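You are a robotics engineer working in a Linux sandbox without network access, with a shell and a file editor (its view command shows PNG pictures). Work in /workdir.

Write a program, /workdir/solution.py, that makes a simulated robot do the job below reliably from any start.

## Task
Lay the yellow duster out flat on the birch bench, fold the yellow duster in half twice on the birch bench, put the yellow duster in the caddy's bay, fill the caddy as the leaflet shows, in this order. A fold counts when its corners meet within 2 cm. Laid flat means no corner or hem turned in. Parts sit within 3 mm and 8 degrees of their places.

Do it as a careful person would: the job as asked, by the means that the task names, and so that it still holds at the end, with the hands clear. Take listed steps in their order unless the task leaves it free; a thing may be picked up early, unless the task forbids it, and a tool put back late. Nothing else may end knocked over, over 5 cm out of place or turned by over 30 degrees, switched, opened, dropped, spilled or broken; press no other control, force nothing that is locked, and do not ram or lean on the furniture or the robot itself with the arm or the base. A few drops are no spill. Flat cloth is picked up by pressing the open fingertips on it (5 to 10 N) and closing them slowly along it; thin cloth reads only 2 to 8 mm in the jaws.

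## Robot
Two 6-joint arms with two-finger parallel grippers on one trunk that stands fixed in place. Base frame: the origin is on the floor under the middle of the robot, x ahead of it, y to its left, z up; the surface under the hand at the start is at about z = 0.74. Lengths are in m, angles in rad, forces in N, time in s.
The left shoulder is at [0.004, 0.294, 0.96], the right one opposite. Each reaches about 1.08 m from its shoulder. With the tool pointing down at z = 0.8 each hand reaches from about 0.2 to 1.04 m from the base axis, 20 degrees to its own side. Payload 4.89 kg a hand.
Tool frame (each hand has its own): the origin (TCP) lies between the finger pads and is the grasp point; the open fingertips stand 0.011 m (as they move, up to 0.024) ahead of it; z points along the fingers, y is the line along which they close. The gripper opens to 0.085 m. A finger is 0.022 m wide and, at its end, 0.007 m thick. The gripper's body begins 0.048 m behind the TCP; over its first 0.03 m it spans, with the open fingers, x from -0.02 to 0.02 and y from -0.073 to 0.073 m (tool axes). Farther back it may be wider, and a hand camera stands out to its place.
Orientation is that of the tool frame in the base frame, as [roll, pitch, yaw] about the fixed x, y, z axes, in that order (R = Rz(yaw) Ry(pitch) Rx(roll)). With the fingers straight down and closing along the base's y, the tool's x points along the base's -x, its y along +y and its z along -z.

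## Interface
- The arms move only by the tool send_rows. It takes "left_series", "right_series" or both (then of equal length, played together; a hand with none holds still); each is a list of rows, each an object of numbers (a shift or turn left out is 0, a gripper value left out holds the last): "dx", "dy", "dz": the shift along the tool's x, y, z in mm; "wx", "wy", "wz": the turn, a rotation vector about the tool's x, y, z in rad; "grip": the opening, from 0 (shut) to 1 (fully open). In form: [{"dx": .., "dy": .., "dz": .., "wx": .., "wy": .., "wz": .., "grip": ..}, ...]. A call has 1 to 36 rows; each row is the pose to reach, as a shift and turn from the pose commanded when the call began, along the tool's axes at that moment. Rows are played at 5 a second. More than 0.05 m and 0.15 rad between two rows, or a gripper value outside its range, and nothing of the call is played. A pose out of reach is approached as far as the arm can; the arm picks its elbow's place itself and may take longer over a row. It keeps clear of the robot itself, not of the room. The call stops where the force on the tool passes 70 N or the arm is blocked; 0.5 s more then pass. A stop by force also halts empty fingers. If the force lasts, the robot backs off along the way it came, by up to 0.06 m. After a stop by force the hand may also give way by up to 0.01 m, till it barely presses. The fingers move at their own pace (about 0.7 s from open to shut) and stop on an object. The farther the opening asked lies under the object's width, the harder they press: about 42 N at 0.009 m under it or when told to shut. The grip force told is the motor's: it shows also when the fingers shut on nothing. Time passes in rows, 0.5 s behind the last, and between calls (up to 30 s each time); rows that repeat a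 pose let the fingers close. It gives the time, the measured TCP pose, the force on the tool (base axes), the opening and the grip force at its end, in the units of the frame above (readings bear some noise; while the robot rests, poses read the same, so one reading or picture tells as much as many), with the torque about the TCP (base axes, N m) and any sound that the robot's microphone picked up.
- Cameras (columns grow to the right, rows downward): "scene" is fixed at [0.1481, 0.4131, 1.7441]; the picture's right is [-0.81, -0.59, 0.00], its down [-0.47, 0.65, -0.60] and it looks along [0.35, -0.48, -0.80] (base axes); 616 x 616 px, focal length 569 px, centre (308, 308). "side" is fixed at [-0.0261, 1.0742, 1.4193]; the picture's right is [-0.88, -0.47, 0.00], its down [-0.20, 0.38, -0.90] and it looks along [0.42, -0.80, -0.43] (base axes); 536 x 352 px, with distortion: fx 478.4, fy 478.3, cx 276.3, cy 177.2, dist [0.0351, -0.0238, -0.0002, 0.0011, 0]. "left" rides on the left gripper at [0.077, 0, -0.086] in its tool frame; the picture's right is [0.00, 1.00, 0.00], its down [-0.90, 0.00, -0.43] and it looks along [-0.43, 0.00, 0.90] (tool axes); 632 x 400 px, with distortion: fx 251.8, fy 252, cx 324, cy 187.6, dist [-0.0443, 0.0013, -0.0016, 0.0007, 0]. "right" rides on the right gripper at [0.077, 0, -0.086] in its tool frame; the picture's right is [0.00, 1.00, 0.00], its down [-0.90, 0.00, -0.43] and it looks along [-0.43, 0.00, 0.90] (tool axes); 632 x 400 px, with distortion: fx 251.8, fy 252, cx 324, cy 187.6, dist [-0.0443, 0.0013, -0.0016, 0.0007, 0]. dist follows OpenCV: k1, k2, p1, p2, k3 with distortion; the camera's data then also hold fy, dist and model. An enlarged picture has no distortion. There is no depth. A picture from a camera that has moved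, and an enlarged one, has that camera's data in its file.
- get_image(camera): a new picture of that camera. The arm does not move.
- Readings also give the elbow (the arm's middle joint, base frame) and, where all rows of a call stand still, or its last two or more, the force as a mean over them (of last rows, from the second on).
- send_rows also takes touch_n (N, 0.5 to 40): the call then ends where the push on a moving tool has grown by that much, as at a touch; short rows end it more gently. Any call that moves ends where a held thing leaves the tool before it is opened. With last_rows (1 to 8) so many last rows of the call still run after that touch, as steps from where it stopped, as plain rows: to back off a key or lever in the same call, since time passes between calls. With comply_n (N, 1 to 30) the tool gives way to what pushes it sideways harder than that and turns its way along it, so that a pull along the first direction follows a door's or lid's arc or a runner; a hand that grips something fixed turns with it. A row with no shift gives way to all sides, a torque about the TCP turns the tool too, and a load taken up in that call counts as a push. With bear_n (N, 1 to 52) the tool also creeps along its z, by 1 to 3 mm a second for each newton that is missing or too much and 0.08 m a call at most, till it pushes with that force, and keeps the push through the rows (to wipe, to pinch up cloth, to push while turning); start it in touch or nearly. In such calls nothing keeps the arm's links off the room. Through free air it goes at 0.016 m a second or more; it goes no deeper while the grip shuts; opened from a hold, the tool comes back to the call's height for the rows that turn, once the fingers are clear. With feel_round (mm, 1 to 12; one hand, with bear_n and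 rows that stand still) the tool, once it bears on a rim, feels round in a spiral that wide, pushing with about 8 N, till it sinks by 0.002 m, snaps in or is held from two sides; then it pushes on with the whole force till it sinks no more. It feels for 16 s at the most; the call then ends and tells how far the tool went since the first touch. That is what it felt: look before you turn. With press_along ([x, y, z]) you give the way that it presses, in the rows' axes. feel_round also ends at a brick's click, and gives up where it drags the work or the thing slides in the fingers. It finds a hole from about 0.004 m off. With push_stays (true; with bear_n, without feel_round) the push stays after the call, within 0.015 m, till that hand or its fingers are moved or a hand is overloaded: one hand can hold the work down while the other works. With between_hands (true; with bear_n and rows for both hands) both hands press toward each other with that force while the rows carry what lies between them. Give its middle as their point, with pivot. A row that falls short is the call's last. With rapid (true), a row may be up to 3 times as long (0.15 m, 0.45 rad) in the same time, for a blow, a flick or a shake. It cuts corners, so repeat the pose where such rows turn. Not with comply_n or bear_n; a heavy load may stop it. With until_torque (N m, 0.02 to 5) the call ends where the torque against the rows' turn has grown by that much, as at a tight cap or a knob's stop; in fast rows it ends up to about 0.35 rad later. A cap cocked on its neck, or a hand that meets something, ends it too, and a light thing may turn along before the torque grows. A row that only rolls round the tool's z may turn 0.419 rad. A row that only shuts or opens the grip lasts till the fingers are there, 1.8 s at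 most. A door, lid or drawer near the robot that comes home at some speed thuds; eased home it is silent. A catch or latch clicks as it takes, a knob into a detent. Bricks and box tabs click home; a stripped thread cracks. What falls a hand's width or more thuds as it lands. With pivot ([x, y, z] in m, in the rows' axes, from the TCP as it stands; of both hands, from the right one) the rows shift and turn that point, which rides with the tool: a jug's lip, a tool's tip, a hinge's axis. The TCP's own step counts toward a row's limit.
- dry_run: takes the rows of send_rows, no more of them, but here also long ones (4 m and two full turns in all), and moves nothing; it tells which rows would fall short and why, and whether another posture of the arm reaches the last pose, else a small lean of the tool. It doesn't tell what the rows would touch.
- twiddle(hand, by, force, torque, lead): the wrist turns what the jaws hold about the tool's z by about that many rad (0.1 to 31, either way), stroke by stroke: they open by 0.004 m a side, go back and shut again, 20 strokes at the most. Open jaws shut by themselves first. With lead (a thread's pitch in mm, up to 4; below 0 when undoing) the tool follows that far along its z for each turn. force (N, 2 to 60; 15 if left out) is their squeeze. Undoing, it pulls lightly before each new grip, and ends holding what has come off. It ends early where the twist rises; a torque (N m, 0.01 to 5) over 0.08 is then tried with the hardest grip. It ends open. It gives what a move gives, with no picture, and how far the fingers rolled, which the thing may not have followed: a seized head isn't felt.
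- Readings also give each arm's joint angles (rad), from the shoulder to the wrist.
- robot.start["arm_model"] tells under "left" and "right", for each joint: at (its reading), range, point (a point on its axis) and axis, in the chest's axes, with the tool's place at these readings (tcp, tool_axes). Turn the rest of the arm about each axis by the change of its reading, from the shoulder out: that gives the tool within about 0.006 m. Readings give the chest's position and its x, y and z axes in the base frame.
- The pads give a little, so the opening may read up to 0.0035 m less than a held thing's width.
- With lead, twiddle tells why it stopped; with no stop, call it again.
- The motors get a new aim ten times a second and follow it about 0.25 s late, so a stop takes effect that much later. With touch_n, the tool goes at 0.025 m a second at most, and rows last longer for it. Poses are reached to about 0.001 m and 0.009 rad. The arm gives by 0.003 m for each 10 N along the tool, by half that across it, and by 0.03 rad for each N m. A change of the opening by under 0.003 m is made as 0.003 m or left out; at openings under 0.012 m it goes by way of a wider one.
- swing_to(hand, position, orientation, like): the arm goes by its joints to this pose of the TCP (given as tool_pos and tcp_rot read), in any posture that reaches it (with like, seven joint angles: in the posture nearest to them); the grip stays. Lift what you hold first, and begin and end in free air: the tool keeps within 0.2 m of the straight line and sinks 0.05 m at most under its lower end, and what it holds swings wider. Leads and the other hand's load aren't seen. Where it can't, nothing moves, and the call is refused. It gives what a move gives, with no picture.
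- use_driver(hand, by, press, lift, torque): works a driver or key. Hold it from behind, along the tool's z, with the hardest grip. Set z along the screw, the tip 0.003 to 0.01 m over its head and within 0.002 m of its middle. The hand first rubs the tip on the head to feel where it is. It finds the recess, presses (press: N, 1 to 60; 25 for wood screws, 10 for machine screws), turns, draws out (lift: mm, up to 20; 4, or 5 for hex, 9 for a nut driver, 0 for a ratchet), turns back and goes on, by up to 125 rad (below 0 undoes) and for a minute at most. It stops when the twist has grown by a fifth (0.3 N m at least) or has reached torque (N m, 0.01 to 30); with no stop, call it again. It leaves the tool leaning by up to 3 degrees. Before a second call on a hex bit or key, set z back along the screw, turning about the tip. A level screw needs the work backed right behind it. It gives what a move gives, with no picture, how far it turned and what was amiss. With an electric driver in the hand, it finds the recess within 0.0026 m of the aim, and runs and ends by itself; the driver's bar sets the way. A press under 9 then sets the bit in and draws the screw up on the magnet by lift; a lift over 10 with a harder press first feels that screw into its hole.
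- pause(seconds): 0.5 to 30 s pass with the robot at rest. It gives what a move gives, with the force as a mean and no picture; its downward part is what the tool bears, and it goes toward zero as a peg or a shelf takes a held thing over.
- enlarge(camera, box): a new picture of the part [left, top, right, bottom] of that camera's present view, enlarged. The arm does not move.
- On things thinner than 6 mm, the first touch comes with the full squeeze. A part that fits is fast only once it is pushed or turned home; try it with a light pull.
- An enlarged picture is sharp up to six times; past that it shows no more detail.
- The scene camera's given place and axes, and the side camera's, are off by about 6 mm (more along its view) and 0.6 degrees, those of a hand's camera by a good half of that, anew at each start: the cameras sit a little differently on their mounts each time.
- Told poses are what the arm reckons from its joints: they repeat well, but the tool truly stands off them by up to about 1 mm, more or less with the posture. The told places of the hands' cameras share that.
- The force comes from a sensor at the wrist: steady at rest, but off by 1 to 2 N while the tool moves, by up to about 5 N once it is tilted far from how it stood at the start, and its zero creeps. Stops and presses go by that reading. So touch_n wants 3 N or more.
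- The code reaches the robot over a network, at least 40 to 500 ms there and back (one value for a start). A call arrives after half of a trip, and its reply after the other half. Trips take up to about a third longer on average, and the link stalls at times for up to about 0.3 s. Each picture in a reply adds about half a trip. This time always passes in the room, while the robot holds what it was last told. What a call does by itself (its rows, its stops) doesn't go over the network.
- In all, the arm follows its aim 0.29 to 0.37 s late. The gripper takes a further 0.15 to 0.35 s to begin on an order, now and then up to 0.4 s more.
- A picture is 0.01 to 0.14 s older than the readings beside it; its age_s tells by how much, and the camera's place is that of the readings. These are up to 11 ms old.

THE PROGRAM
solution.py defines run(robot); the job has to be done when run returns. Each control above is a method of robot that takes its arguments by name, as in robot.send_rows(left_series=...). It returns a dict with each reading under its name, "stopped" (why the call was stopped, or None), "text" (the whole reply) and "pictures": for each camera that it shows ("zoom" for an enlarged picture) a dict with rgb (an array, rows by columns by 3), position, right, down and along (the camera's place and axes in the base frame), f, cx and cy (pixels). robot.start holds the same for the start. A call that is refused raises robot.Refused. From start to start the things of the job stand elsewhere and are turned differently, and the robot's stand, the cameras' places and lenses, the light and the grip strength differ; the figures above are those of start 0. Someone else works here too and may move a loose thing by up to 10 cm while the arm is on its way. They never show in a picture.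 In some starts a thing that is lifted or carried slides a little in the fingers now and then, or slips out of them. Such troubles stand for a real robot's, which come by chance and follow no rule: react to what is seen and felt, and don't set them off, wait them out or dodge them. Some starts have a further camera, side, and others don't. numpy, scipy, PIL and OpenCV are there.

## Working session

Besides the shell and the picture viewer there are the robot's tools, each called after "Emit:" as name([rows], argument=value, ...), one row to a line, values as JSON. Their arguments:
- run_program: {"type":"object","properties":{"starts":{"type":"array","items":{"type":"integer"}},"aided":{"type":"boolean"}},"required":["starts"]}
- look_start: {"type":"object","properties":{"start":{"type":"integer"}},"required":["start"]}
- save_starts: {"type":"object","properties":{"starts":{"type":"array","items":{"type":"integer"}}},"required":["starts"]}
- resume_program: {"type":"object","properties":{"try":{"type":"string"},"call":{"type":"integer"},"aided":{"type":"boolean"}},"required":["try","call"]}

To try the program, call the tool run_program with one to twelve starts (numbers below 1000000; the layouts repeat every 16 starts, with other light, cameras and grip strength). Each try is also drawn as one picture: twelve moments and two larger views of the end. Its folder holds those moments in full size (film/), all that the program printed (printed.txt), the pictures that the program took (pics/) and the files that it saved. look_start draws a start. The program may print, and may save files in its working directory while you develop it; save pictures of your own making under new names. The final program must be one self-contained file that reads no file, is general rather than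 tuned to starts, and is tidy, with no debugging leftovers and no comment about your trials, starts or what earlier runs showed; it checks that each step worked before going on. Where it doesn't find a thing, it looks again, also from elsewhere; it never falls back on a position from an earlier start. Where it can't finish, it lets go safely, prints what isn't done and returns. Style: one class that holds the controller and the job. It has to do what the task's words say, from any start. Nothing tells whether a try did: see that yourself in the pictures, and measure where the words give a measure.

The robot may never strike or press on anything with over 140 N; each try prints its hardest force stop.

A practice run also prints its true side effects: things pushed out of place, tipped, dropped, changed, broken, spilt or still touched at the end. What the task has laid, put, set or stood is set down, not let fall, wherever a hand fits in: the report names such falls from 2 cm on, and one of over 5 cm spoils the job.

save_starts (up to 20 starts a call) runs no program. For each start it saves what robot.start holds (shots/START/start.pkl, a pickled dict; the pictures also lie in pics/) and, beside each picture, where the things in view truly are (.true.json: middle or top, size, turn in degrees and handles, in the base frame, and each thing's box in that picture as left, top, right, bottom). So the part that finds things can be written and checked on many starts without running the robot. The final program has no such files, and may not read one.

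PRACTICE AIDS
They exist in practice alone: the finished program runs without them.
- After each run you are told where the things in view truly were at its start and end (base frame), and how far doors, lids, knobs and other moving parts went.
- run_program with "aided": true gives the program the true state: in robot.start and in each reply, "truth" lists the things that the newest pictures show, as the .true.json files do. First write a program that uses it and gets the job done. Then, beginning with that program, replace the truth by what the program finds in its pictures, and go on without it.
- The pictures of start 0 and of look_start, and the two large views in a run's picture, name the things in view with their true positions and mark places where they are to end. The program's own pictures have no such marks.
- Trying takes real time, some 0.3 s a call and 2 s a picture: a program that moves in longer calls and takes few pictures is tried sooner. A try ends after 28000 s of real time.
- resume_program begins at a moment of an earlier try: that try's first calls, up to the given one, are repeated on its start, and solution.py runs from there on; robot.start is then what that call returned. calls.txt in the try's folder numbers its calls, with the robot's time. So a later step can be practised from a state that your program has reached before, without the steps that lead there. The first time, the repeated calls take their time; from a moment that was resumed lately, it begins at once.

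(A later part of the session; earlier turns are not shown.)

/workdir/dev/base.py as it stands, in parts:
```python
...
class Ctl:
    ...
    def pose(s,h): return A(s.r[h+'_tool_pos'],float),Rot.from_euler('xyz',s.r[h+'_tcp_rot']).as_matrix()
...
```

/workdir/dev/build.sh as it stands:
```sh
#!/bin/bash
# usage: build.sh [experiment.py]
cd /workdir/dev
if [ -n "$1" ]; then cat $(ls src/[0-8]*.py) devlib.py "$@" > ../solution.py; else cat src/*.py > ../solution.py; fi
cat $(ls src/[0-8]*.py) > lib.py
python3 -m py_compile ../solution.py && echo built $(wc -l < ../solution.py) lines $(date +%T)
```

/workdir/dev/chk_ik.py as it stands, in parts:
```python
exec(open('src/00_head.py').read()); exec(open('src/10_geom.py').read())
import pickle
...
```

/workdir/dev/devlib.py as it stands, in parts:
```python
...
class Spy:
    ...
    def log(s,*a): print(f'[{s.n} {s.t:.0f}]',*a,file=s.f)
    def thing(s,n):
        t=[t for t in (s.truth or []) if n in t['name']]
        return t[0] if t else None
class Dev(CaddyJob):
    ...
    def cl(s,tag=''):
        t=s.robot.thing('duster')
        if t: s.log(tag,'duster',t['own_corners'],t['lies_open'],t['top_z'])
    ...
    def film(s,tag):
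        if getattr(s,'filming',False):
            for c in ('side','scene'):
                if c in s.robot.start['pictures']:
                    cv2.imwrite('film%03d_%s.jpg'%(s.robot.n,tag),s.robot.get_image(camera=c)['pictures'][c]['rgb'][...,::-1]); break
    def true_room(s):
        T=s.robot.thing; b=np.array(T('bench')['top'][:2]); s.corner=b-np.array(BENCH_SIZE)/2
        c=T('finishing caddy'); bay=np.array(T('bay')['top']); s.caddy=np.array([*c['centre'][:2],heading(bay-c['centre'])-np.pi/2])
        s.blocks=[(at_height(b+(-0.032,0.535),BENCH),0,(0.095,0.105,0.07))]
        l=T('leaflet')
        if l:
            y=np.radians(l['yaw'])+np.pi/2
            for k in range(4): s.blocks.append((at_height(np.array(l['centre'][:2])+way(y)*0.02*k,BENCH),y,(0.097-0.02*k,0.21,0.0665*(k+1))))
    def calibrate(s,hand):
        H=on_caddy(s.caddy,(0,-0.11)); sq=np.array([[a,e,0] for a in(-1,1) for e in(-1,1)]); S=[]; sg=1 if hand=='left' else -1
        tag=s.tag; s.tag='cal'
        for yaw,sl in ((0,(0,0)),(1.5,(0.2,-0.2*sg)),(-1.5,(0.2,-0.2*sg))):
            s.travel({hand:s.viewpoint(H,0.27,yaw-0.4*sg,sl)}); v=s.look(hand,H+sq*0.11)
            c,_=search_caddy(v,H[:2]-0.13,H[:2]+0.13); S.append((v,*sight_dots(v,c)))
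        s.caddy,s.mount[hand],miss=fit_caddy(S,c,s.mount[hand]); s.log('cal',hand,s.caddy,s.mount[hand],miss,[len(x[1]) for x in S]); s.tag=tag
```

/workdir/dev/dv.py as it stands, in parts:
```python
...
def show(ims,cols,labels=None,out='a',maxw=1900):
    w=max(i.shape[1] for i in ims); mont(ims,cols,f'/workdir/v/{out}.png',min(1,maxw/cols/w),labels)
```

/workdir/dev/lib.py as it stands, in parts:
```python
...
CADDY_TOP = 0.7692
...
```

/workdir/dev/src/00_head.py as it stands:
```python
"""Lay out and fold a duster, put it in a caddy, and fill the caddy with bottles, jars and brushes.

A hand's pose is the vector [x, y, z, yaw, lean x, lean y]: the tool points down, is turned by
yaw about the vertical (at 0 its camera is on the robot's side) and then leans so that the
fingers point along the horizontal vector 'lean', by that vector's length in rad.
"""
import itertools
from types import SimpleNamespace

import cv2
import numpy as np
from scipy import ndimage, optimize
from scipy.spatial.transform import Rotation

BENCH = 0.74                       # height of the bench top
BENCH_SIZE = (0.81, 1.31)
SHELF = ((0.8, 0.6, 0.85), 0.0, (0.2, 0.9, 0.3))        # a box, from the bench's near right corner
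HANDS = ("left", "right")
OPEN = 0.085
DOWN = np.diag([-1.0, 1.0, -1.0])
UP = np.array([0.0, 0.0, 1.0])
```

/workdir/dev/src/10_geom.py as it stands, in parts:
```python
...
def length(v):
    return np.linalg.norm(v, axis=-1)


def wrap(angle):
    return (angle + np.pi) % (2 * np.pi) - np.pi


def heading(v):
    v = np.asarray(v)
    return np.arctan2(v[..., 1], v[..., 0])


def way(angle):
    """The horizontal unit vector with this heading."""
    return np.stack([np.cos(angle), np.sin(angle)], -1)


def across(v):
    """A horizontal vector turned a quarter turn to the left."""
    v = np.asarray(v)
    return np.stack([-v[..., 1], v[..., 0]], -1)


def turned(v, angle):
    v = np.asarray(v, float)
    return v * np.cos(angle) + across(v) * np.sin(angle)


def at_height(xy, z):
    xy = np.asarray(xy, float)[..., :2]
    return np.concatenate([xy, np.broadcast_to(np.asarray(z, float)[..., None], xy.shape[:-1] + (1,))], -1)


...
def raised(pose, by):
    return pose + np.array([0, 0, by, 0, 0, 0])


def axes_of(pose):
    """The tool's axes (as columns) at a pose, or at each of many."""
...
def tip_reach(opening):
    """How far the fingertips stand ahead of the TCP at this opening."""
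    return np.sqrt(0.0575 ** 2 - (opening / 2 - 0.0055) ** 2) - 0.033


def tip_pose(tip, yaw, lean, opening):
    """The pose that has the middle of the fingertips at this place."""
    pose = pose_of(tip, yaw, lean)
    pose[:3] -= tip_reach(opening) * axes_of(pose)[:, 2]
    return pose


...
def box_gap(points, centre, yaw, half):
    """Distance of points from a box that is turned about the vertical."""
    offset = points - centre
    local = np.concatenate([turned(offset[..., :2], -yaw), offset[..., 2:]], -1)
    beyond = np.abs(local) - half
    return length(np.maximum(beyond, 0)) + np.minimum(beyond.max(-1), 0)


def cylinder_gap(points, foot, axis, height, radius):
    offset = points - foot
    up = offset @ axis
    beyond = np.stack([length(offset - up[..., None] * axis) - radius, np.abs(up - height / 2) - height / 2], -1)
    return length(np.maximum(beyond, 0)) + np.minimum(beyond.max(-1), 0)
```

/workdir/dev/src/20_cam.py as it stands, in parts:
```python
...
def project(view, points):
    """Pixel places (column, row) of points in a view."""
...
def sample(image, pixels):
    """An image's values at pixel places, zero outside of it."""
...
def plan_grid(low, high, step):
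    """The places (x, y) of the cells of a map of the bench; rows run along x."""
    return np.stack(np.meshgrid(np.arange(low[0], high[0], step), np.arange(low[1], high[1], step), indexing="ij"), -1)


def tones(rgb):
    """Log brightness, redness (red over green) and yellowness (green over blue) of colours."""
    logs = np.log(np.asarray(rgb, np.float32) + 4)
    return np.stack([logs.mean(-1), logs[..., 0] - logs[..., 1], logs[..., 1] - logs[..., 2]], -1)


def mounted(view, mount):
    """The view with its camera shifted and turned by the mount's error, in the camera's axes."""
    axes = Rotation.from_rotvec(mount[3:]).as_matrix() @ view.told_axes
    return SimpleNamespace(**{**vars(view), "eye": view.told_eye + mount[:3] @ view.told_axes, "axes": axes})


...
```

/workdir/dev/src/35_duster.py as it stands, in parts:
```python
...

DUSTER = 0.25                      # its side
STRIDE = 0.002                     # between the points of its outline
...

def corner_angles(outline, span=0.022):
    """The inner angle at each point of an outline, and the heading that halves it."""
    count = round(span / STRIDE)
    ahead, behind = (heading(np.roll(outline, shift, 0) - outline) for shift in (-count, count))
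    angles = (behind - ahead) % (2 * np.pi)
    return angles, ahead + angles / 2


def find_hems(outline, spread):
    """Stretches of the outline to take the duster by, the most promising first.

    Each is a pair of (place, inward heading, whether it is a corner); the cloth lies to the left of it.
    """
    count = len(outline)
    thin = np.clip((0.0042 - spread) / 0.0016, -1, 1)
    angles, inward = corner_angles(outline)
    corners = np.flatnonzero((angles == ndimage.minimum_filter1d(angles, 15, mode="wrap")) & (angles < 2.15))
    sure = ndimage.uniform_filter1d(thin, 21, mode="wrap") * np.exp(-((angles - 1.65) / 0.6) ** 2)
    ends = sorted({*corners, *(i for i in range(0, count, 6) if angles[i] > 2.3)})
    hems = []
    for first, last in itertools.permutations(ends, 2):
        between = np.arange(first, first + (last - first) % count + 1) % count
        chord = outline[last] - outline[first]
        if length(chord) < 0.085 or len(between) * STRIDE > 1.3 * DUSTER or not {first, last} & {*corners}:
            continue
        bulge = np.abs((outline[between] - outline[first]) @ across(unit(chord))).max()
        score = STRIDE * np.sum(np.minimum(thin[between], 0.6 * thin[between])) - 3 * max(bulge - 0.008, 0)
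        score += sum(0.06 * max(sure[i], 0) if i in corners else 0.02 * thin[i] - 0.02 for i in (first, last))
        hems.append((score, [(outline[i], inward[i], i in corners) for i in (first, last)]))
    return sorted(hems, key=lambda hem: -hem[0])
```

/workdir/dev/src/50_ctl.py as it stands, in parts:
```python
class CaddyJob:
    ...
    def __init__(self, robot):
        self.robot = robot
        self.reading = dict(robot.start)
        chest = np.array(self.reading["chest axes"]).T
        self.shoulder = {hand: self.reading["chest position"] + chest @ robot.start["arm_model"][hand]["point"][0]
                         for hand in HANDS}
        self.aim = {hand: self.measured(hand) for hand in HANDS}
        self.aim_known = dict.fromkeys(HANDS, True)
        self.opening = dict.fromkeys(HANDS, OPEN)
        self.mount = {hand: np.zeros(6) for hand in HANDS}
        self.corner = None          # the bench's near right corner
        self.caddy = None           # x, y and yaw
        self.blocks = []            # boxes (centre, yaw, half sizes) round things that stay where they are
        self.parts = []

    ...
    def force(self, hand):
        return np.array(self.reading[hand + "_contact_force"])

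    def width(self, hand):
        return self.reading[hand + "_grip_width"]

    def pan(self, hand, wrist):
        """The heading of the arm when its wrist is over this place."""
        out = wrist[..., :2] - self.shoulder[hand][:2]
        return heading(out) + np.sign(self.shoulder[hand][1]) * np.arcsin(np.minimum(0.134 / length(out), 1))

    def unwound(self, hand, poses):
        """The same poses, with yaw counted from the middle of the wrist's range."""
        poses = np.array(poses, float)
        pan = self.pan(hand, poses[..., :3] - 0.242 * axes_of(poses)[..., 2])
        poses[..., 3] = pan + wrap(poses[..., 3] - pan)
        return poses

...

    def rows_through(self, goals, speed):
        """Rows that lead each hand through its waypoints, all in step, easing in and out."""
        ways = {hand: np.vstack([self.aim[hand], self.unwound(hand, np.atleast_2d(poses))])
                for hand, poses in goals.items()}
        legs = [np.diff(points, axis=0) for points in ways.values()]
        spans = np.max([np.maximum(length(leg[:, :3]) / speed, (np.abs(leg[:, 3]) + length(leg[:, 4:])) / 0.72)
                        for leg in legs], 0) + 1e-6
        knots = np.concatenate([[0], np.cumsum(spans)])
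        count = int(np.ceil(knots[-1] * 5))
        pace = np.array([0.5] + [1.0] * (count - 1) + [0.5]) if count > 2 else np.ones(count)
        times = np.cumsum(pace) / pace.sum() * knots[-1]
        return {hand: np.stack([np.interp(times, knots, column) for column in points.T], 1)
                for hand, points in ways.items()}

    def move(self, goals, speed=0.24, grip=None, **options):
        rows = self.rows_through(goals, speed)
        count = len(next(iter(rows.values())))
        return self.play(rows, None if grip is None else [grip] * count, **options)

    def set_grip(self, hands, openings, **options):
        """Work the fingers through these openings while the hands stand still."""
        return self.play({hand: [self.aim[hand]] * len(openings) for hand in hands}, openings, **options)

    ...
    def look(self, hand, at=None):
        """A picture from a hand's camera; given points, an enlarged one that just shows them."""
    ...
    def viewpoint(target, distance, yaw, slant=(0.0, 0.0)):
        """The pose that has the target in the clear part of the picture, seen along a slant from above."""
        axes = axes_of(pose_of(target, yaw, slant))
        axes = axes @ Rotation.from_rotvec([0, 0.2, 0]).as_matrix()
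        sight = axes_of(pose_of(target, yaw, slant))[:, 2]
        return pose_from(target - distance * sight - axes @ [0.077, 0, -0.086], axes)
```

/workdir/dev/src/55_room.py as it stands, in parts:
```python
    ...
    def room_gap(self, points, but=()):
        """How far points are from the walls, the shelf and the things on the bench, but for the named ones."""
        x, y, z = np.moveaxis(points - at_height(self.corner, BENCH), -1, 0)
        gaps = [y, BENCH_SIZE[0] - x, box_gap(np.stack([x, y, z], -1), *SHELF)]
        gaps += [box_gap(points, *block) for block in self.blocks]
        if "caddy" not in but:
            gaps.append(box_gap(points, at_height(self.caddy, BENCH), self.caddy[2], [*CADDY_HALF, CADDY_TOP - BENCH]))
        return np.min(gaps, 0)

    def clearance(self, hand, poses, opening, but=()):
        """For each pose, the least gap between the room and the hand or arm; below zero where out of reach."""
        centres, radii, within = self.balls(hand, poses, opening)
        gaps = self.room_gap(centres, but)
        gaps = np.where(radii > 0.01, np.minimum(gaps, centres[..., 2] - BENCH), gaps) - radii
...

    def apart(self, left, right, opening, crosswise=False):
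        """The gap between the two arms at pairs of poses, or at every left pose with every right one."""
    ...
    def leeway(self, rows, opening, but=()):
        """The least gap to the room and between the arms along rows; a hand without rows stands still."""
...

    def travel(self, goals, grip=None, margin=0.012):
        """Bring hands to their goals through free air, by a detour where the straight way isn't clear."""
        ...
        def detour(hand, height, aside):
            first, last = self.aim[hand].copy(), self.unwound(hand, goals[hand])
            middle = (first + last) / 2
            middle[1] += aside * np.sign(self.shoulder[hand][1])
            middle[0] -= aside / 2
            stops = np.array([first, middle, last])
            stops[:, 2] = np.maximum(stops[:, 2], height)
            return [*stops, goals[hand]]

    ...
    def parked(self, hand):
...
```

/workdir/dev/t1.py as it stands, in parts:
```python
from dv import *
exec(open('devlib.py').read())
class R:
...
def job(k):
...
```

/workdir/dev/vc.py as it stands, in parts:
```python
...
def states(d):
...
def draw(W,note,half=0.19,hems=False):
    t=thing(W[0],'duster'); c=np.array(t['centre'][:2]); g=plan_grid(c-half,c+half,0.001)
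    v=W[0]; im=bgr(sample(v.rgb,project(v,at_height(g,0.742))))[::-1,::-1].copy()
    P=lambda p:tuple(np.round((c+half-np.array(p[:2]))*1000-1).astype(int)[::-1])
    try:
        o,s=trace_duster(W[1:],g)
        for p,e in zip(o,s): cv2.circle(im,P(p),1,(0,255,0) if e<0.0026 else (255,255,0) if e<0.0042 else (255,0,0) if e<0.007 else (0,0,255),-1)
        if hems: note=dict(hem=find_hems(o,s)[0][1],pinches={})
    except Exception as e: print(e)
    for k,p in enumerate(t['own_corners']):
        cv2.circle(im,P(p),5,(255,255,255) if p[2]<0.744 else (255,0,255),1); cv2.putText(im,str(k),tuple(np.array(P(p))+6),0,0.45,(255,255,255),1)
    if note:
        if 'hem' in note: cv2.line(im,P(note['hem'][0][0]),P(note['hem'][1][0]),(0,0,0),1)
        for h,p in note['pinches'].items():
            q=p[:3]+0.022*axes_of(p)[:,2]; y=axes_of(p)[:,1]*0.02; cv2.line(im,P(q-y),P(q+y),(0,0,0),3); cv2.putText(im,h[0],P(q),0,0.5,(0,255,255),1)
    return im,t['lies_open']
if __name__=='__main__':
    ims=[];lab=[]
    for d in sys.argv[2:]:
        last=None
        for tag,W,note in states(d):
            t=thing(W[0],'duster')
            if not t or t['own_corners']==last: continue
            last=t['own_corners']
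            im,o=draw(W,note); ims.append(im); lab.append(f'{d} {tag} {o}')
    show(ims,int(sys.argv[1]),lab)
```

View /workdir/v/a.png

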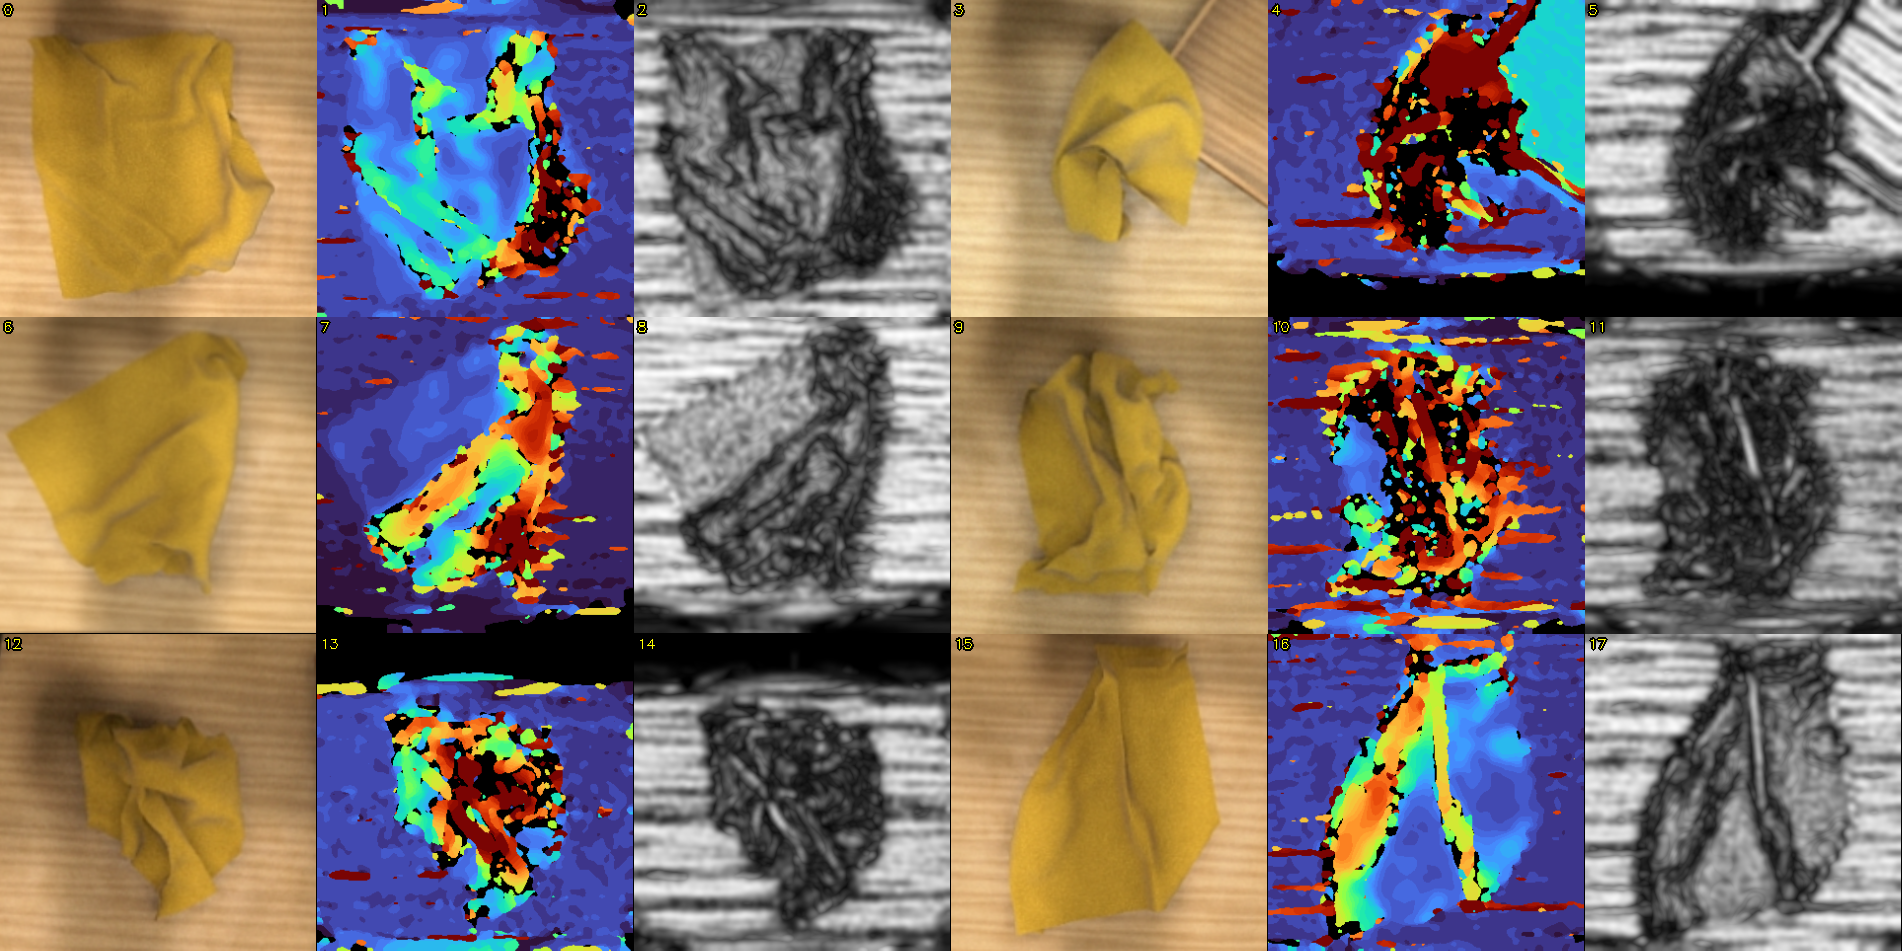

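```bash
cd /workdir/dev
python3 - <<'E'
s=open('src/00_head.py').read()
s=s.replace("from scipy import ndimage, optimize\n","from scipy import ndimage, optimize, spatial\n")
s='\n'.join(l for l in s.split('\n') if not l.startswith('SHELF'))
s=s.replace('HANDS =','SHELF = (0.6, 0.55)                # its front edge, behind and above the front edge of the bench\nHANDS =')
open('src/00_head.py','w').write(s)

s=open('src/10_geom.py').read()
s=s.replace('''def cylinder_gap(''','''def hull_gap(points, faces):
    """Distance of points from a convex body, by the planes of its faces."""
    return (points @ faces[:, :3].T + faces[:, 3]).max(-1)


def cylinder_gap(''')
open('src/10_geom.py','w').write(s)

s=open('src/20_cam.py').read()
s=s.replace('''def mounted(''','''def height_map(views, grid, heights):
    """For each cell of a map, the height at which the grain of the surface agrees best between views, and how well."""
    greys = [np.log(view.rgb.astype(np.float32).sum(-1) + 12) for view in views]
    scores = []
    for height in heights:
        grains = []
        for view, grey in zip(views, greys):
            grain = sample(grey, project(view, at_height(grid, height)))
            grain = cv2.GaussianBlur(grain, (0, 0), 0.6) - cv2.GaussianBlur(grain, (0, 0), 2.0)
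            grains.append(grain / np.sqrt(cv2.GaussianBlur(grain * grain, (0, 0), 2.2) + 1e-7))
        products = np.sum(grains, 0) ** 2 - np.sum(np.square(grains), 0)
        scores.append(cv2.GaussianBlur(products / (len(views) * (len(views) - 1)), (0, 0), 3.0))
    weights = np.exp(25 * (scores - np.max(scores, 0))) * (np.abs(heights[:, None, None] - heights[np.argmax(scores, 0)]) < 0.003)
    return np.tensordot(heights, weights, 1) / weights.sum(0), np.max(scores, 0)


def mounted(''')
open('src/20_cam.py','w').write(s)

s=open('src/50_ctl.py').read()
a=s.index("    def rows_through"); b=s.index("        legs = [")
s=s[:a]+'''    def rows_through(self, goals, speed, starts=None):
        """Rows that lead each hand through its waypoints, all in step, easing in and out."""
        ways = {hand: np.vstack([(starts or self.aim)[hand], poses]) for hand, poses in goals.items()}
        for points in ways.values():
            points[:, 3] = np.unwrap(points[:, 3])
'''+s[b:]
s=s.replace("self.blocks = []            # boxes (centre, yaw, half sizes) round things that stay where they are","self.blocks = {}            # the faces of hulls round the things that stay where they are")
open('src/50_ctl.py','w').write(s)

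s=open('src/55_room.py').read()
s=s.replace('''box_gap(np.stack([x, y, z], -1), *SHELF)]
        gaps += [box_gap(points, *block) for block in self.blocks]''','''np.maximum(SHELF[0] - x, SHELF[1] - z)]
        gaps += [hull_gap(points, faces) for faces in self.blocks.values()]''')
s=s.replace("first, last = self.aim[hand].copy(), self.unwound(hand, goals[hand])","first, last = self.unwound(hand, [self.aim[hand], goals[hand]])")
open('src/55_room.py','w').write(s)

s=open('src/35_duster.py').read()
a=s.index("DUSTER = "); b=s.index("def corner_angles")
s=s[:a]+'''DUSTER = 0.27                      # its side
STRIDE = 0.002                     # between the points of its outline


def largest_patch(mask):
    labels, count = ndimage.label(mask)
    return ndimage.binary_fill_holes(labels == 1 + np.argmax(np.bincount(labels.ravel())[1:])) if count else mask


def duster_cover(view, grid):
    """From 0 to 1: how surely the duster covers each cell of a map of the bench in a view."""
    rgb = sample(view.rgb, project(view, at_height(grid, BENCH + 0.001)))
    tone = tones(cv2.GaussianBlur(rgb.astype(np.float32), (0, 0), 0.8))
    yellow = tone[..., 2] - tone[..., 1]
    wood = np.percentile(yellow[(rgb.max(-1) > 50) & (tone[..., 1] > 0.1)], 20)
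    return np.clip((yellow - wood - 0.1) / 0.4, 0, 1) * (tone[..., 1] > 0) * (rgb.max(-1) > 12)


def trace_duster(views, grid):
    """The duster's outline (anticlockwise), its thickness just inside each point of that, and its map of heights."""
    step = grid[1, 0, 0] - grid[0, 0, 0]
    cover = np.mean([duster_cover(view, grid) for view in views], 0)
    mask = largest_patch(ndimage.binary_opening(cover > 0.5))
    heights, agreement = height_map(views, grid, BENCH + np.concatenate([np.arange(-2, 12), np.arange(12, 56, 1.5)]) / 1000)
    heights = np.where(agreement > 0.15, heights - BENCH, 0.02)
    contours = cv2.findContours(np.uint8(mask), cv2.RETR_EXTERNAL, cv2.CHAIN_APPROX_NONE)[0]
    cells = ndimage.gaussian_filter1d(max(contours, key=len)[:, 0, ::-1] * 1.0, 1.5, axis=0, mode="wrap")
    if np.sum(across(cells) * np.roll(cells, -1, 0)) < 0:
        cells = cells[::-1]
    run = np.concatenate([[0], np.cumsum(length(np.diff(cells, axis=0)))])
    cells = np.stack([np.interp(np.arange(0, run[-1], STRIDE / step), run, column) for column in cells.T], 1)
    inward = way(corner_angles(cells, 0.012)[1])
    thickness = np.median([ndimage.map_coordinates(heights, (cells + inward * depth / step).T, order=0)
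                           for depth in (0.005, 0.008, 0.011)], 0)
    return SimpleNamespace(outline=grid[0, 0] + cells * step, thickness=thickness, cells=grid[mask], heights=heights[mask],
                           H=heights, A=agreement, cover=cover)


'''+s[b:]
s=s.replace("def find_hems(outline, spread):","def find_hems(duster):").replace("    count = len(outline)\n    thin = np.clip((0.0042 - spread) / 0.0016, -1, 1)","    outline, count = duster.outline, len(duster.outline)\n    thin = np.clip((0.0055 - duster.thickness) / 0.003, -1, 1)")
s=s.replace('''    return sorted(hems, key=lambda hem: -hem[0])''','''    chosen = []
    for score, hem in sorted(hems, key=lambda hem: -hem[0]):
        if all(max(length(a[0] - b[0]) for a, b in zip(hem, other)) > 0.025 for _, other in chosen):
            chosen.append((score, hem))
    return chosen''')
open('src/35_duster.py','w').write(s)

s=open('devlib.py').read()
a=s.index("        s.blocks=["); b=s.index("    def calibrate")
s=s[:a]+'''        P=b+(-0.032,0.525)+np.array([[-0.093,0.0],[-0.05,-0.06],[0.06,-0.09],[0.1,0],[0.06,0.1],[-0.05,0.1]])
        s.blocks={'shirt':spatial.ConvexHull(np.vstack([at_height(P,BENCH-0.05),at_height(P,BENCH+0.05),at_height(P.mean(0),BENCH+0.08)])).equations}
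        l=T('leaflet')
        if l:
            y=np.radians(l['yaw'])+np.pi/2; c=np.array(l['centre'][:2])
            s.blocks['leaflet']=spatial.ConvexHull([at_height(c+turned((x,w),y),z) for w in(-.21,.21) for x,z in((-.097,BENCH-.05),(-.097,BENCH+.005),(.097,BENCH-.05),(.097,1.005),(.07,1.005))]).equations
'''+s[b:]
open('devlib.py','w').write(s)
E
cat > src/60_cloth.py <<'E'

    # ------------------------------------------------------------ the duster

    def see_duster(self, near):
        """Look at the duster from above and from four sides, and trace it."""
        self.travel({"left": self.viewpoint(at_height(near, BENCH), 0.44, 0), "right": self.parked("right")}, OPEN)
        grid = plan_grid(near - 0.3, near + 0.3, 0.002)
        cells = grid[largest_patch(ndimage.binary_closing(duster_cover(self.look("left"), grid) > 0.4, iterations=2))]
        low, high = cells.min(0) - 0.015, cells.max(0) + 0.015
        frame = [(x, y, z) for x in (low[0], high[0]) for y in (low[1], high[1]) for z in (BENCH, BENCH + 0.02)]
        views = []
        for slant in 0.27 * way(np.radians([0, 90, 180, 270])):
            self.travel({"left": self.viewpoint(at_height((low + high) / 2, BENCH), 0.43, 0, slant)})
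            views.append(self.look("left", frame))
        return trace_duster(views, plan_grid(low - 0.01, high + 0.01, 0.001))

    def free_lane(self):
        """The middle and the heading of the freest stretch of bench that both hands can lay the duster along."""
        spots = plan_grid(self.corner + (0.16, 0.8), self.corner + (0.28, 1.1), 0.01).reshape(-1, 2)
        cells = plan_grid((-0.16, -0.14), (0.161, 0.141), 0.02).reshape(-1, 2)
        lanes = []
        for yaw in np.arange(-0.45, 0.46, 0.15):
            places = spots[:, None] + turned(cells, yaw)
            gaps = np.minimum(self.room_gap(at_height(places, BENCH)), places[..., 0] - self.corner[0] + 0.01).min(1)
            merits = np.minimum(gaps, 0.045) - 0.1 * length(spots - self.shoulder["right"][:2]) - 0.02 * abs(yaw)
            lanes.append((merits.max(), spots[np.argmax(merits)], yaw))
        return max(lanes, key=lambda lane: lane[0])[1:]

    @staticmethod
    def hands_at(plan, stations):
        """The poses of a plan's hands at stations: x, y and z between their fingertips, heading and length of their line."""
        return {hand: np.array([tip_pose((*((x, y) + side * gap / 2 * way(line)), z), line + plan.twists[hand],
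                                         -side * plan.splays[hand] * way(line), 0) for x, y, z, line, gap in stations])
                for hand, side in zip(HANDS, (1, -1)) if hand in plan.pinches}

    @staticmethod
    def laying(plan, gap):
        """Stations that lay hanging cloth down by drawing it along."""
        return [(*(plan.end[:2] - back * way(plan.drag)), plan.end[2] + up, plan.line, gap)
                for back, up in ((plan.run, plan.hang + 0.01), (0.04, 0.025), (0, 0))]

    def pinch_choices(self, hand, holds, opening):
        """Places, poses and costs of the ways in which a hand can pinch at one of these holds (place, yaw, cost)."""
        choices = [(place, yaw + turn, cost + abs(lean), lean) for place, yaw, cost in holds
                   for turn in (0, np.pi) for lean in (0, -0.25, 0.25, -0.45, 0.45, -0.6, 0.6)]
        poses = self.unwound(hand, [tip_pose(place + UP * (0.004 + 0.011 * abs(np.sin(lean))), yaw, lean * way(yaw), opening)
                                    for place, yaw, _, lean in choices])
        clear = np.minimum(self.clearance(hand, poses, opening), self.clearance(hand, raised(poses, 0.06), opening)) > 0.004
        return (np.array([choice[0] for choice in choices])[clear], poses[clear],
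                np.array([choice[2] for choice in choices])[clear])

    def plan_carry(self, holds, ends, hang, run, opening, but=()):
        """How two hands best pinch cloth, lift it and lay it down, or None.

        holds: for each of the two pinches, its choices (place, yaw, cost).
        ends: choices (place between the hands, heading of the drag, heading from the first pinch to the second).
        hang, run: how far the cloth hangs down, and how far it is drawn along.
        """
        plans = []
        for order in ((0, 1), (1, 0)):
            places, poses, costs = zip(*(self.pinch_choices(hand, holds[number], opening) for hand, number in zip(HANDS, order)))
            if not all(map(len, poses)):
                continue
            between = self.apart(*poses, opening, crosswise=True)
            for end, drag, line in ends:
                line = line + np.pi * order[1]
                turn = wrap(line - heading(places[0][0] - places[1][0]))
                if abs(turn) > 2.1 or np.sin(line) < -0.3:
                    continue
                left, right = (np.where(np.abs(poses[k][:, 3] + turn - self.pan(hand, end)) < 2.8, costs[k], np.inf)
                               for k, hand in enumerate(HANDS))
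                total = left[:, None] + right + 0.2 * abs(turn) + np.where(between > 0.014, -8 * np.minimum(between, 0.04), np.inf)
                for i, j in zip(*np.unravel_index(np.argsort(total, axis=None)[:10], total.shape)):
                    span = places[0][i] - places[1][j]
                    plans.append(SimpleNamespace(
                        pinches={"left": poses[0][i], "right": poses[1][j]}, middle=(places[0][i] + places[1][j]) / 2,
                        first=heading(span), line=heading(span) + wrap(line - heading(span)), gap=length(span) - 0.025,
                        end=end, drag=drag, hang=hang, run=run, opening=opening, but=but, cost=total[i, j]))
        return next((plan for plan in sorted(plans, key=lambda plan: plan.cost) if plan.cost < np.inf and self.plan_way(plan)), None)

    def plan_way(self, plan):
        """Complete a plan with the hands' way from the pinches to where they lay the cloth; tells whether one is clear."""
        lay = self.laying(plan, plan.gap)
        lifted = np.array([*plan.middle[:2], BENCH + 0.6 * plan.hang, plan.first, plan.gap])
        over = np.linspace(lifted, lay[0], 2 + int(abs(plan.line - plan.first) / 0.35))
        plan.twists = {hand: pose[3] - plan.first for hand, pose in plan.pinches.items()}
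        for splays in sorted(itertools.product((0, 0.25, 0.5), (0, 0.25, 0.45, 0.6)), key=sum):
            plan.splays = dict(zip(HANDS, splays))
            if self.leeway(self.hands_at(plan, lay), 0.02, plan.but) < 0.012:
                continue
            ways = {hand: np.vstack([raised(plan.pinches[hand], 0.02), poses])
                    for hand, poses in self.hands_at(plan, [*over, *lay[1:]]).items()}
            rows = self.rows_through(ways, 0.24, {hand: poses[0] for hand, poses in ways.items()})
            if self.leeway(rows, 0.012, plan.but) > 0.01:
                plan.lift = {hand: poses[:-2] for hand, poses in ways.items()}
                return True
        return False

    def pinch(self, poses, opening):
        """Press the open fingertips on the cloth and close them along it; tells whether all hands hold some."""
        self.travel({hand: raised(pose, 0.06) for hand, pose in poses.items()}, opening)
        self.move(poses, 0.1)
        self.set_grip(poses, [opening] * 3 + [*np.linspace(opening, 0, 9)] + [0, 0], bear_n=7)
        self.log('pinched', [self.width(hand) for hand in poses])
        return all(self.width(hand) > 0.0006 for hand in poses)

    def let_go(self, hands, opening=0.03):
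        self.set_grip(hands, [opening] * 3)
        self.move({hand: raised(self.aim[hand], 0.07) for hand in hands}, 0.12)

    def tips(self, hand):
        return self.aim[hand][:3] + tip_reach(self.opening[hand]) * axes_of(self.aim[hand])[:, 2]

    def carry(self, plan):
        """Pinch the cloth, lift it, draw it taut between the hands and lay it down; tells whether it stayed in hand."""
        hands = list(plan.pinches)
        if not self.pinch(plan.pinches, plan.opening):
            self.let_go(hands)
            return False
        held = not self.move(plan.lift, 0.16)
        if held and len(hands) == 2:
            gaps = np.arange(plan.gap, 1.3 * DUSTER, 0.02)
            gaps = [gap for gap in gaps if self.leeway(self.hands_at(plan, self.laying(plan, gap)), 0.02, plan.but) > 0.005]
            self.move(self.hands_at(plan, self.laying(plan, max(gaps))[:1]), 0.012, touch_n=3)
            self.log('stretch', plan.gap, length(self.tips("left") - self.tips("right")), self.force('left'), self.force('right'))
            plan.gap = max(length(self.tips("left") - self.tips("right")) - 0.006, plan.gap)
            self.move(self.hands_at(plan, self.laying(plan, plan.gap)[:1]), 0.05)
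        self.film('hang')
        if held:
            held = not self.move(self.hands_at(plan, self.laying(plan, plan.gap)[1:]), 0.14)
        self.film('laid')
        if not held:
            drop = min(self.tips(hand)[2] for hand in hands) - CADDY_TOP - 0.01
            self.move({hand: raised(self.aim[hand], -max(drop, 0)) for hand in hands}, 0.14)
        self.let_go(hands)
        return held

    @staticmethod
    def holds_at(place, inward, corner, opening):
        """Ways to pinch the cloth at a corner, or at a point of its hem."""
        if corner:
            return [(at_height(place + 0.022 * way(inward), BENCH), inward + turn, 2 * abs(turn))
                    for turn in (0, -0.3, 0.3, -0.7, 0.7)]
        return [(at_height(place + (0.012 + opening / 2 * abs(np.sin(turn))) * way(inward), BENCH), inward + turn, 0.3 * abs(turn))
                for turn in (0, -0.5, 0.5, -1.0, 1.0, 1.57)]

    def spread_once(self, duster):
        """Take the duster by the ends of its best hem and lay it down anew."""
        middle, yaw = self.free_lane()
        ends = [(at_height(middle + 0.135 * way(drag), BENCH + 0.006), drag, drag + np.pi / 2) for drag in (yaw, yaw + np.pi)]
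        for score, hem in find_hems(duster)[:12]:
            hang = np.hypot(DUSTER - 0.015, max(DUSTER - length(hem[1][0] - hem[0][0]), 0))
            plan = self.plan_carry([self.holds_at(*end, 0.04) for end in hem], ends, hang, 0.295, 0.04)
            self.log('hem', round(score, 3), hem, plan and (plan.cost, plan.splays, plan.drag))
            if plan:
                self.note(hem=hem, pinches=plan.pinches)
                return self.carry(plan)
        return self.draw_out(duster, ends)

    def draw_out(self, duster, ends):
        """With one hand, take the duster by the sharpest point of its outline that is free and lay it down anew."""
        angles, inward = corner_angles(duster.outline)
        for i in np.argsort(angles + 30 * duster.thickness)[::3]:
            places, poses, costs = self.pinch_choices("left", self.holds_at(duster.outline[i], inward[i], True, 0.04), 0.04)
            for k in np.argsort(costs)[:4]:
                end, drag, _ = min(ends, key=lambda end: np.cos(end[1] - inward[i]))
                plan = SimpleNamespace(pinches={"left": poses[k]}, middle=places[k], first=0, line=wrap(drag + np.pi - inward[i]),
                                       gap=0, end=end, drag=drag, hang=0.34, run=0.295, opening=0.04, but=())
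                if self.plan_way(plan):
                    self.note(pinches=plan.pinches)
                    return self.carry(plan)
        raise RuntimeError("the duster lies where no hand can take it")
E
cat > e4.py <<'E'
def run(robot):
    j=Dev(robot); j.filming=True
    j.move({'left':j.viewpoint(at_height([0.58,0.15],BENCH),0.5,0)}); j.tag='survey'; j.look('left'); j.true_room()
    j.calibrate('left')
    spot,yaw=j.free_lane(); j.log('spot',spot,yaw,'corner',j.corner)
    near=np.array(j.robot.thing('duster')['centre'][:2]) if j.robot.thing('duster') else spot
    try:
        for it in range(5):
            j.tag='it%d'%it
            d=j.see_duster(near); j.cl(j.tag)
            if it==4 or j.robot.thing('duster')['lies_open']>0.97: break
            j.log('ok',j.spread_once(d)); near=spot
    except RuntimeError as e: j.log('ERR',e)
E
./build.sh e4.py
sed -i 's/o,s=trace_duster(W\[1:\],g)/D=trace_duster(W[1:],g); o,s=D.outline,D.thickness; im=bgr(sample(W[1].rgb,project(W[1],at_height(g,0.742))))[::-1,::-1].copy() if 0 else im/; s/find_hems(o,s)/find_hems(D)/; s/e<0.0026/e<0.0025/; s/e<0.0042/e<0.0045/; s/e<0.007/e<0.0085/' vc.py
cat >> t1.py <<'E'
E
python3 - <<'E'
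import re
s=open('t1.py').read(); s=s[:s.index("if __name__")]+'''if __name__=='__main__':
  from vc import states
  for d in ('007_start0','007_start1','007_start4','007_start10','007_start13','007_start15'):
    k=int(d.split('start')[1]); j=job(k); tag,W,n=states(d)[0]
    j.robot.truth=views(d,'survey')[0].truth; j.true_room()
    c=np.array(thing(W[0],'duster')['centre'][:2]); t=time.time(); D=trace_duster(W[1:],plan_grid(c-.16,c+.16,.001)); t1=time.time()
    j.carry=lambda p:print('  plan',list(p.pinches),p.splays,p.drag,p.gap); j.note=lambda **k:0; j.log=lambda *a:print('  ',a[1],a[3] and 'ok',end='')
    j.aim['right']=j.parked('right')
    print(k,j.free_lane(),j.corner); j.spread_once(D); print(t1-t,time.time()-t1)
'''
open('t1.py','w').write(s)
E
python3 t1.py; python3 - <<'E'
from vc import *
ims=[];lab=[]
for d in ['007_start%d'%k for k in (0,1,2,4,7,13)]:
    last=None
    for tag,W,note in states(d)[:4]:
        t=thing(W[0],'duster')
        if not t or t['own_corners']==last or t['centre'][2]<0.5 or len(ims)>14: continue
        last=t['own_corners']; ims.append(draw(W,None,0.17,True)[0]); lab.append(d+tag)
show(ims,5,lab)
E
```

```text
built 856 lines 14:09:55
0 (array([0.44 , 0.385]), np.float64(-1.1102230246251565e-16)) [ 0.28  -0.585]
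   -0.017 ok  plan ['left', 'right'] {'left': 0.5, 'right': 0.45} 3.141592653589793 0.07476370330066814
1.4053378105163574 0.5933918952941895
1 (array([0.58 , 0.265]), np.float64(-1.1102230246251565e-16)) [ 0.38  -0.585]
   -0.128 ok  plan ['left', 'right'] {'left': 0.25, 'right': 0.45} -1.1102230246251565e-16 0.04592885324220065
0.6456186771392822 0.5508267879486084
4 (array([0.57 , 0.305]), np.float64(-1.1102230246251565e-16)) [ 0.38  -0.635]
   -0.021 None   -0.038 ok  plan ['left', 'right'] {'left': 0.25, 'right': 0.45} -1.1102230246251565e-16 0.041182347863673356
0.7064287662506104 1.019209623336792
10 (array([0.46 , 0.315]), np.float64(-1.1102230246251565e-16)) [ 0.28  -0.635]
   -0.084 ok  plan ['left', 'right'] {'left': 0.5, 'right': 0} -1.1102230246251565e-16 0.06074142842671792
0.6389658451080322 0.5339608192443848
13 (array([0.5  , 0.345]), np.float64(0.14999999999999986)) [ 0.33  -0.635]
   -0.094 None   -0.13 ok  plan ['left', 'right'] {'left': 0.25, 'right': 0.45} 0.14999999999999986 0.03956787962207136
0.8991453647613525 0.5819380283355713
15 (array([0.55 , 0.345]), np.float64(-0.15000000000000008)) [ 0.33  -0.585]
   -0.077 ok  plan ['left', 'right'] {'left': 0, 'right': 0.6} -0.15000000000000008 0.06367163352288119
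0.6453018188476562 0.5781521797180176
```

View /workdir/v/a.png

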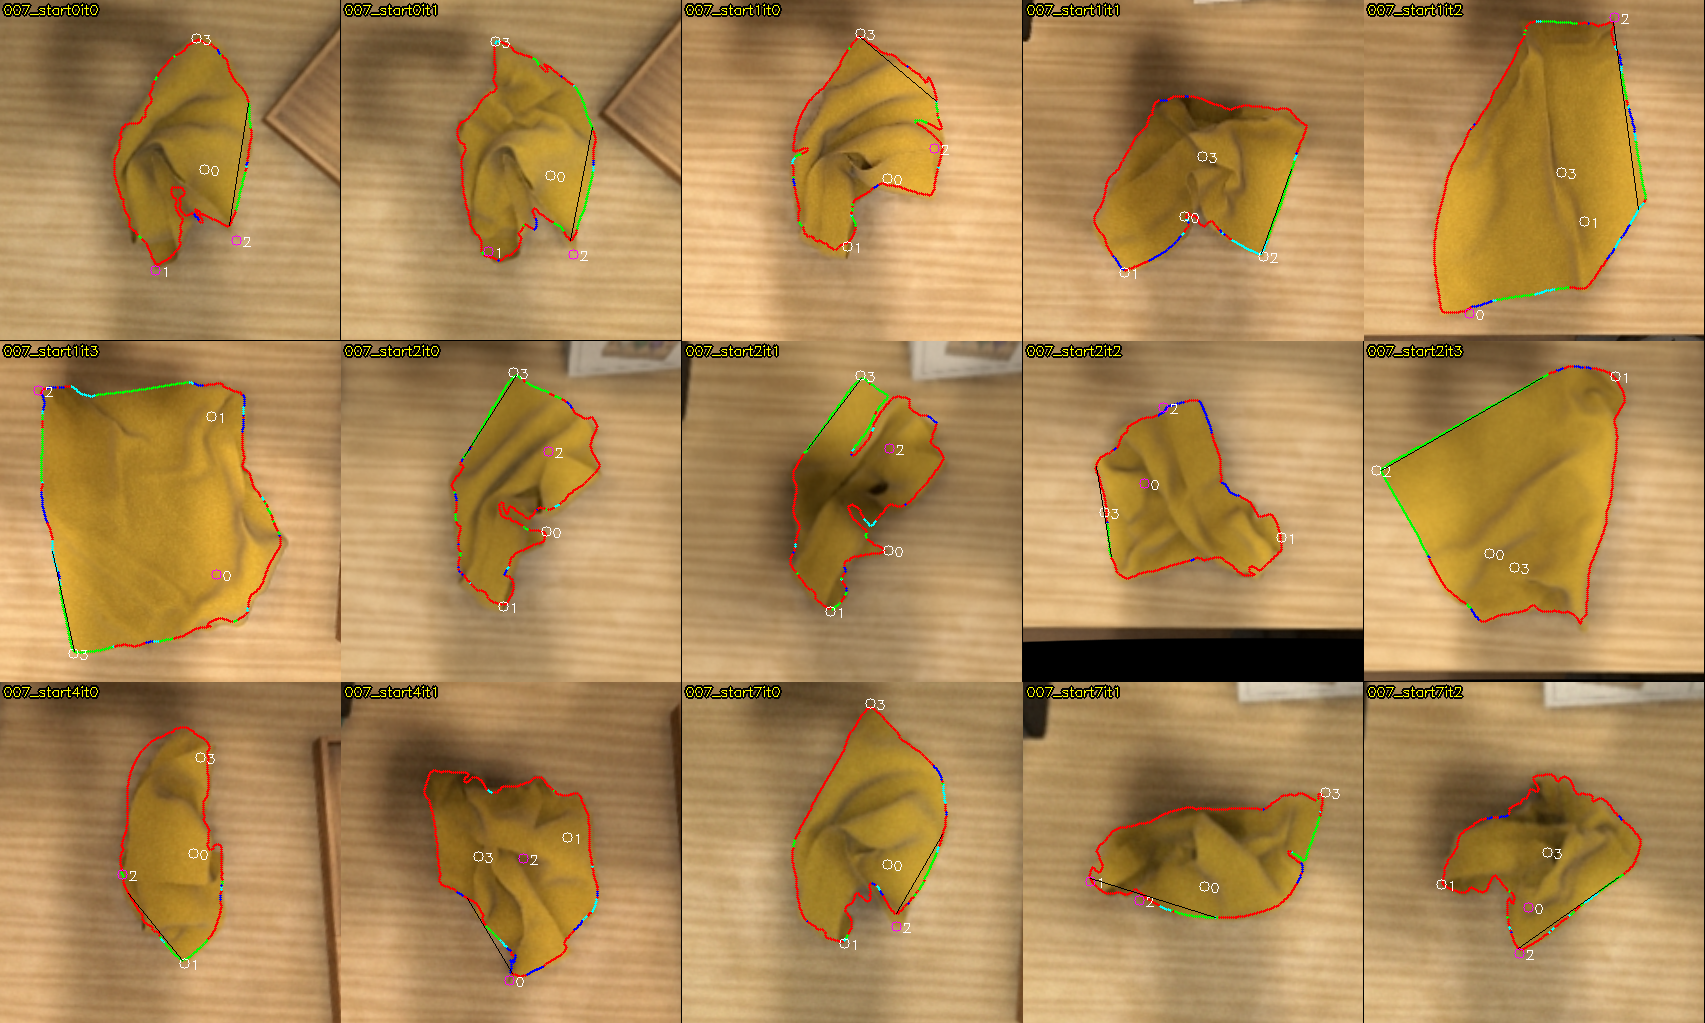

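```bash
cd /workdir/dev
python3 - <<'E'
s=open('src/35_duster.py').read()
a=s.index("    outline, count = duster.outline"); b=s.index("    chosen = []")
s=s[:a]+'''    outline, count = duster.outline, len(duster.outline)
    thin = np.clip((0.007 - duster.thickness) / 0.004, 0, 1)
    angles, inward = corner_angles(outline)
    corners = np.flatnonzero((angles == ndimage.minimum_filter1d(angles, 15, mode="wrap")) & (angles < 2.1))
    sure = np.exp(-(np.maximum(angles - 1.6, 0) / 0.35) ** 2) * (0.5 + 0.5 * ndimage.uniform_filter1d(thin, 21, mode="wrap"))
    ends = sorted({*corners, *(i for i in range(0, count, 6) if angles[i] > 2.3)})
    hems = []
    for first, last in itertools.permutations(ends, 2):
        between = np.arange(first, first + (last - first) % count + 1) % count
        run = len(between) * STRIDE
        if length(outline[last] - outline[first]) < 0.085 or run > 1.08 * DUSTER or not {first, last} & {*corners}:
            continue
        kink = np.abs(angles[between[10:-10]] - np.pi).max()
        chance = (0.35 + 0.65 * np.clip(thin[between].mean() / 0.45, 0, 1)) / (1 + (kink / 0.6) ** 4)
        worth = run + sum(0.1 * sure[i] if i in corners else 0.04 * (thin[i] - 1) for i in (first, last))
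        hems.append((chance * worth, [(outline[i], inward[i], i in corners) for i in (first, last)]))
'''+s[b:]
open('src/35_duster.py','w').write(s)
E
./build.sh e4.py
```

```text
built 856 lines 14:10:55
```

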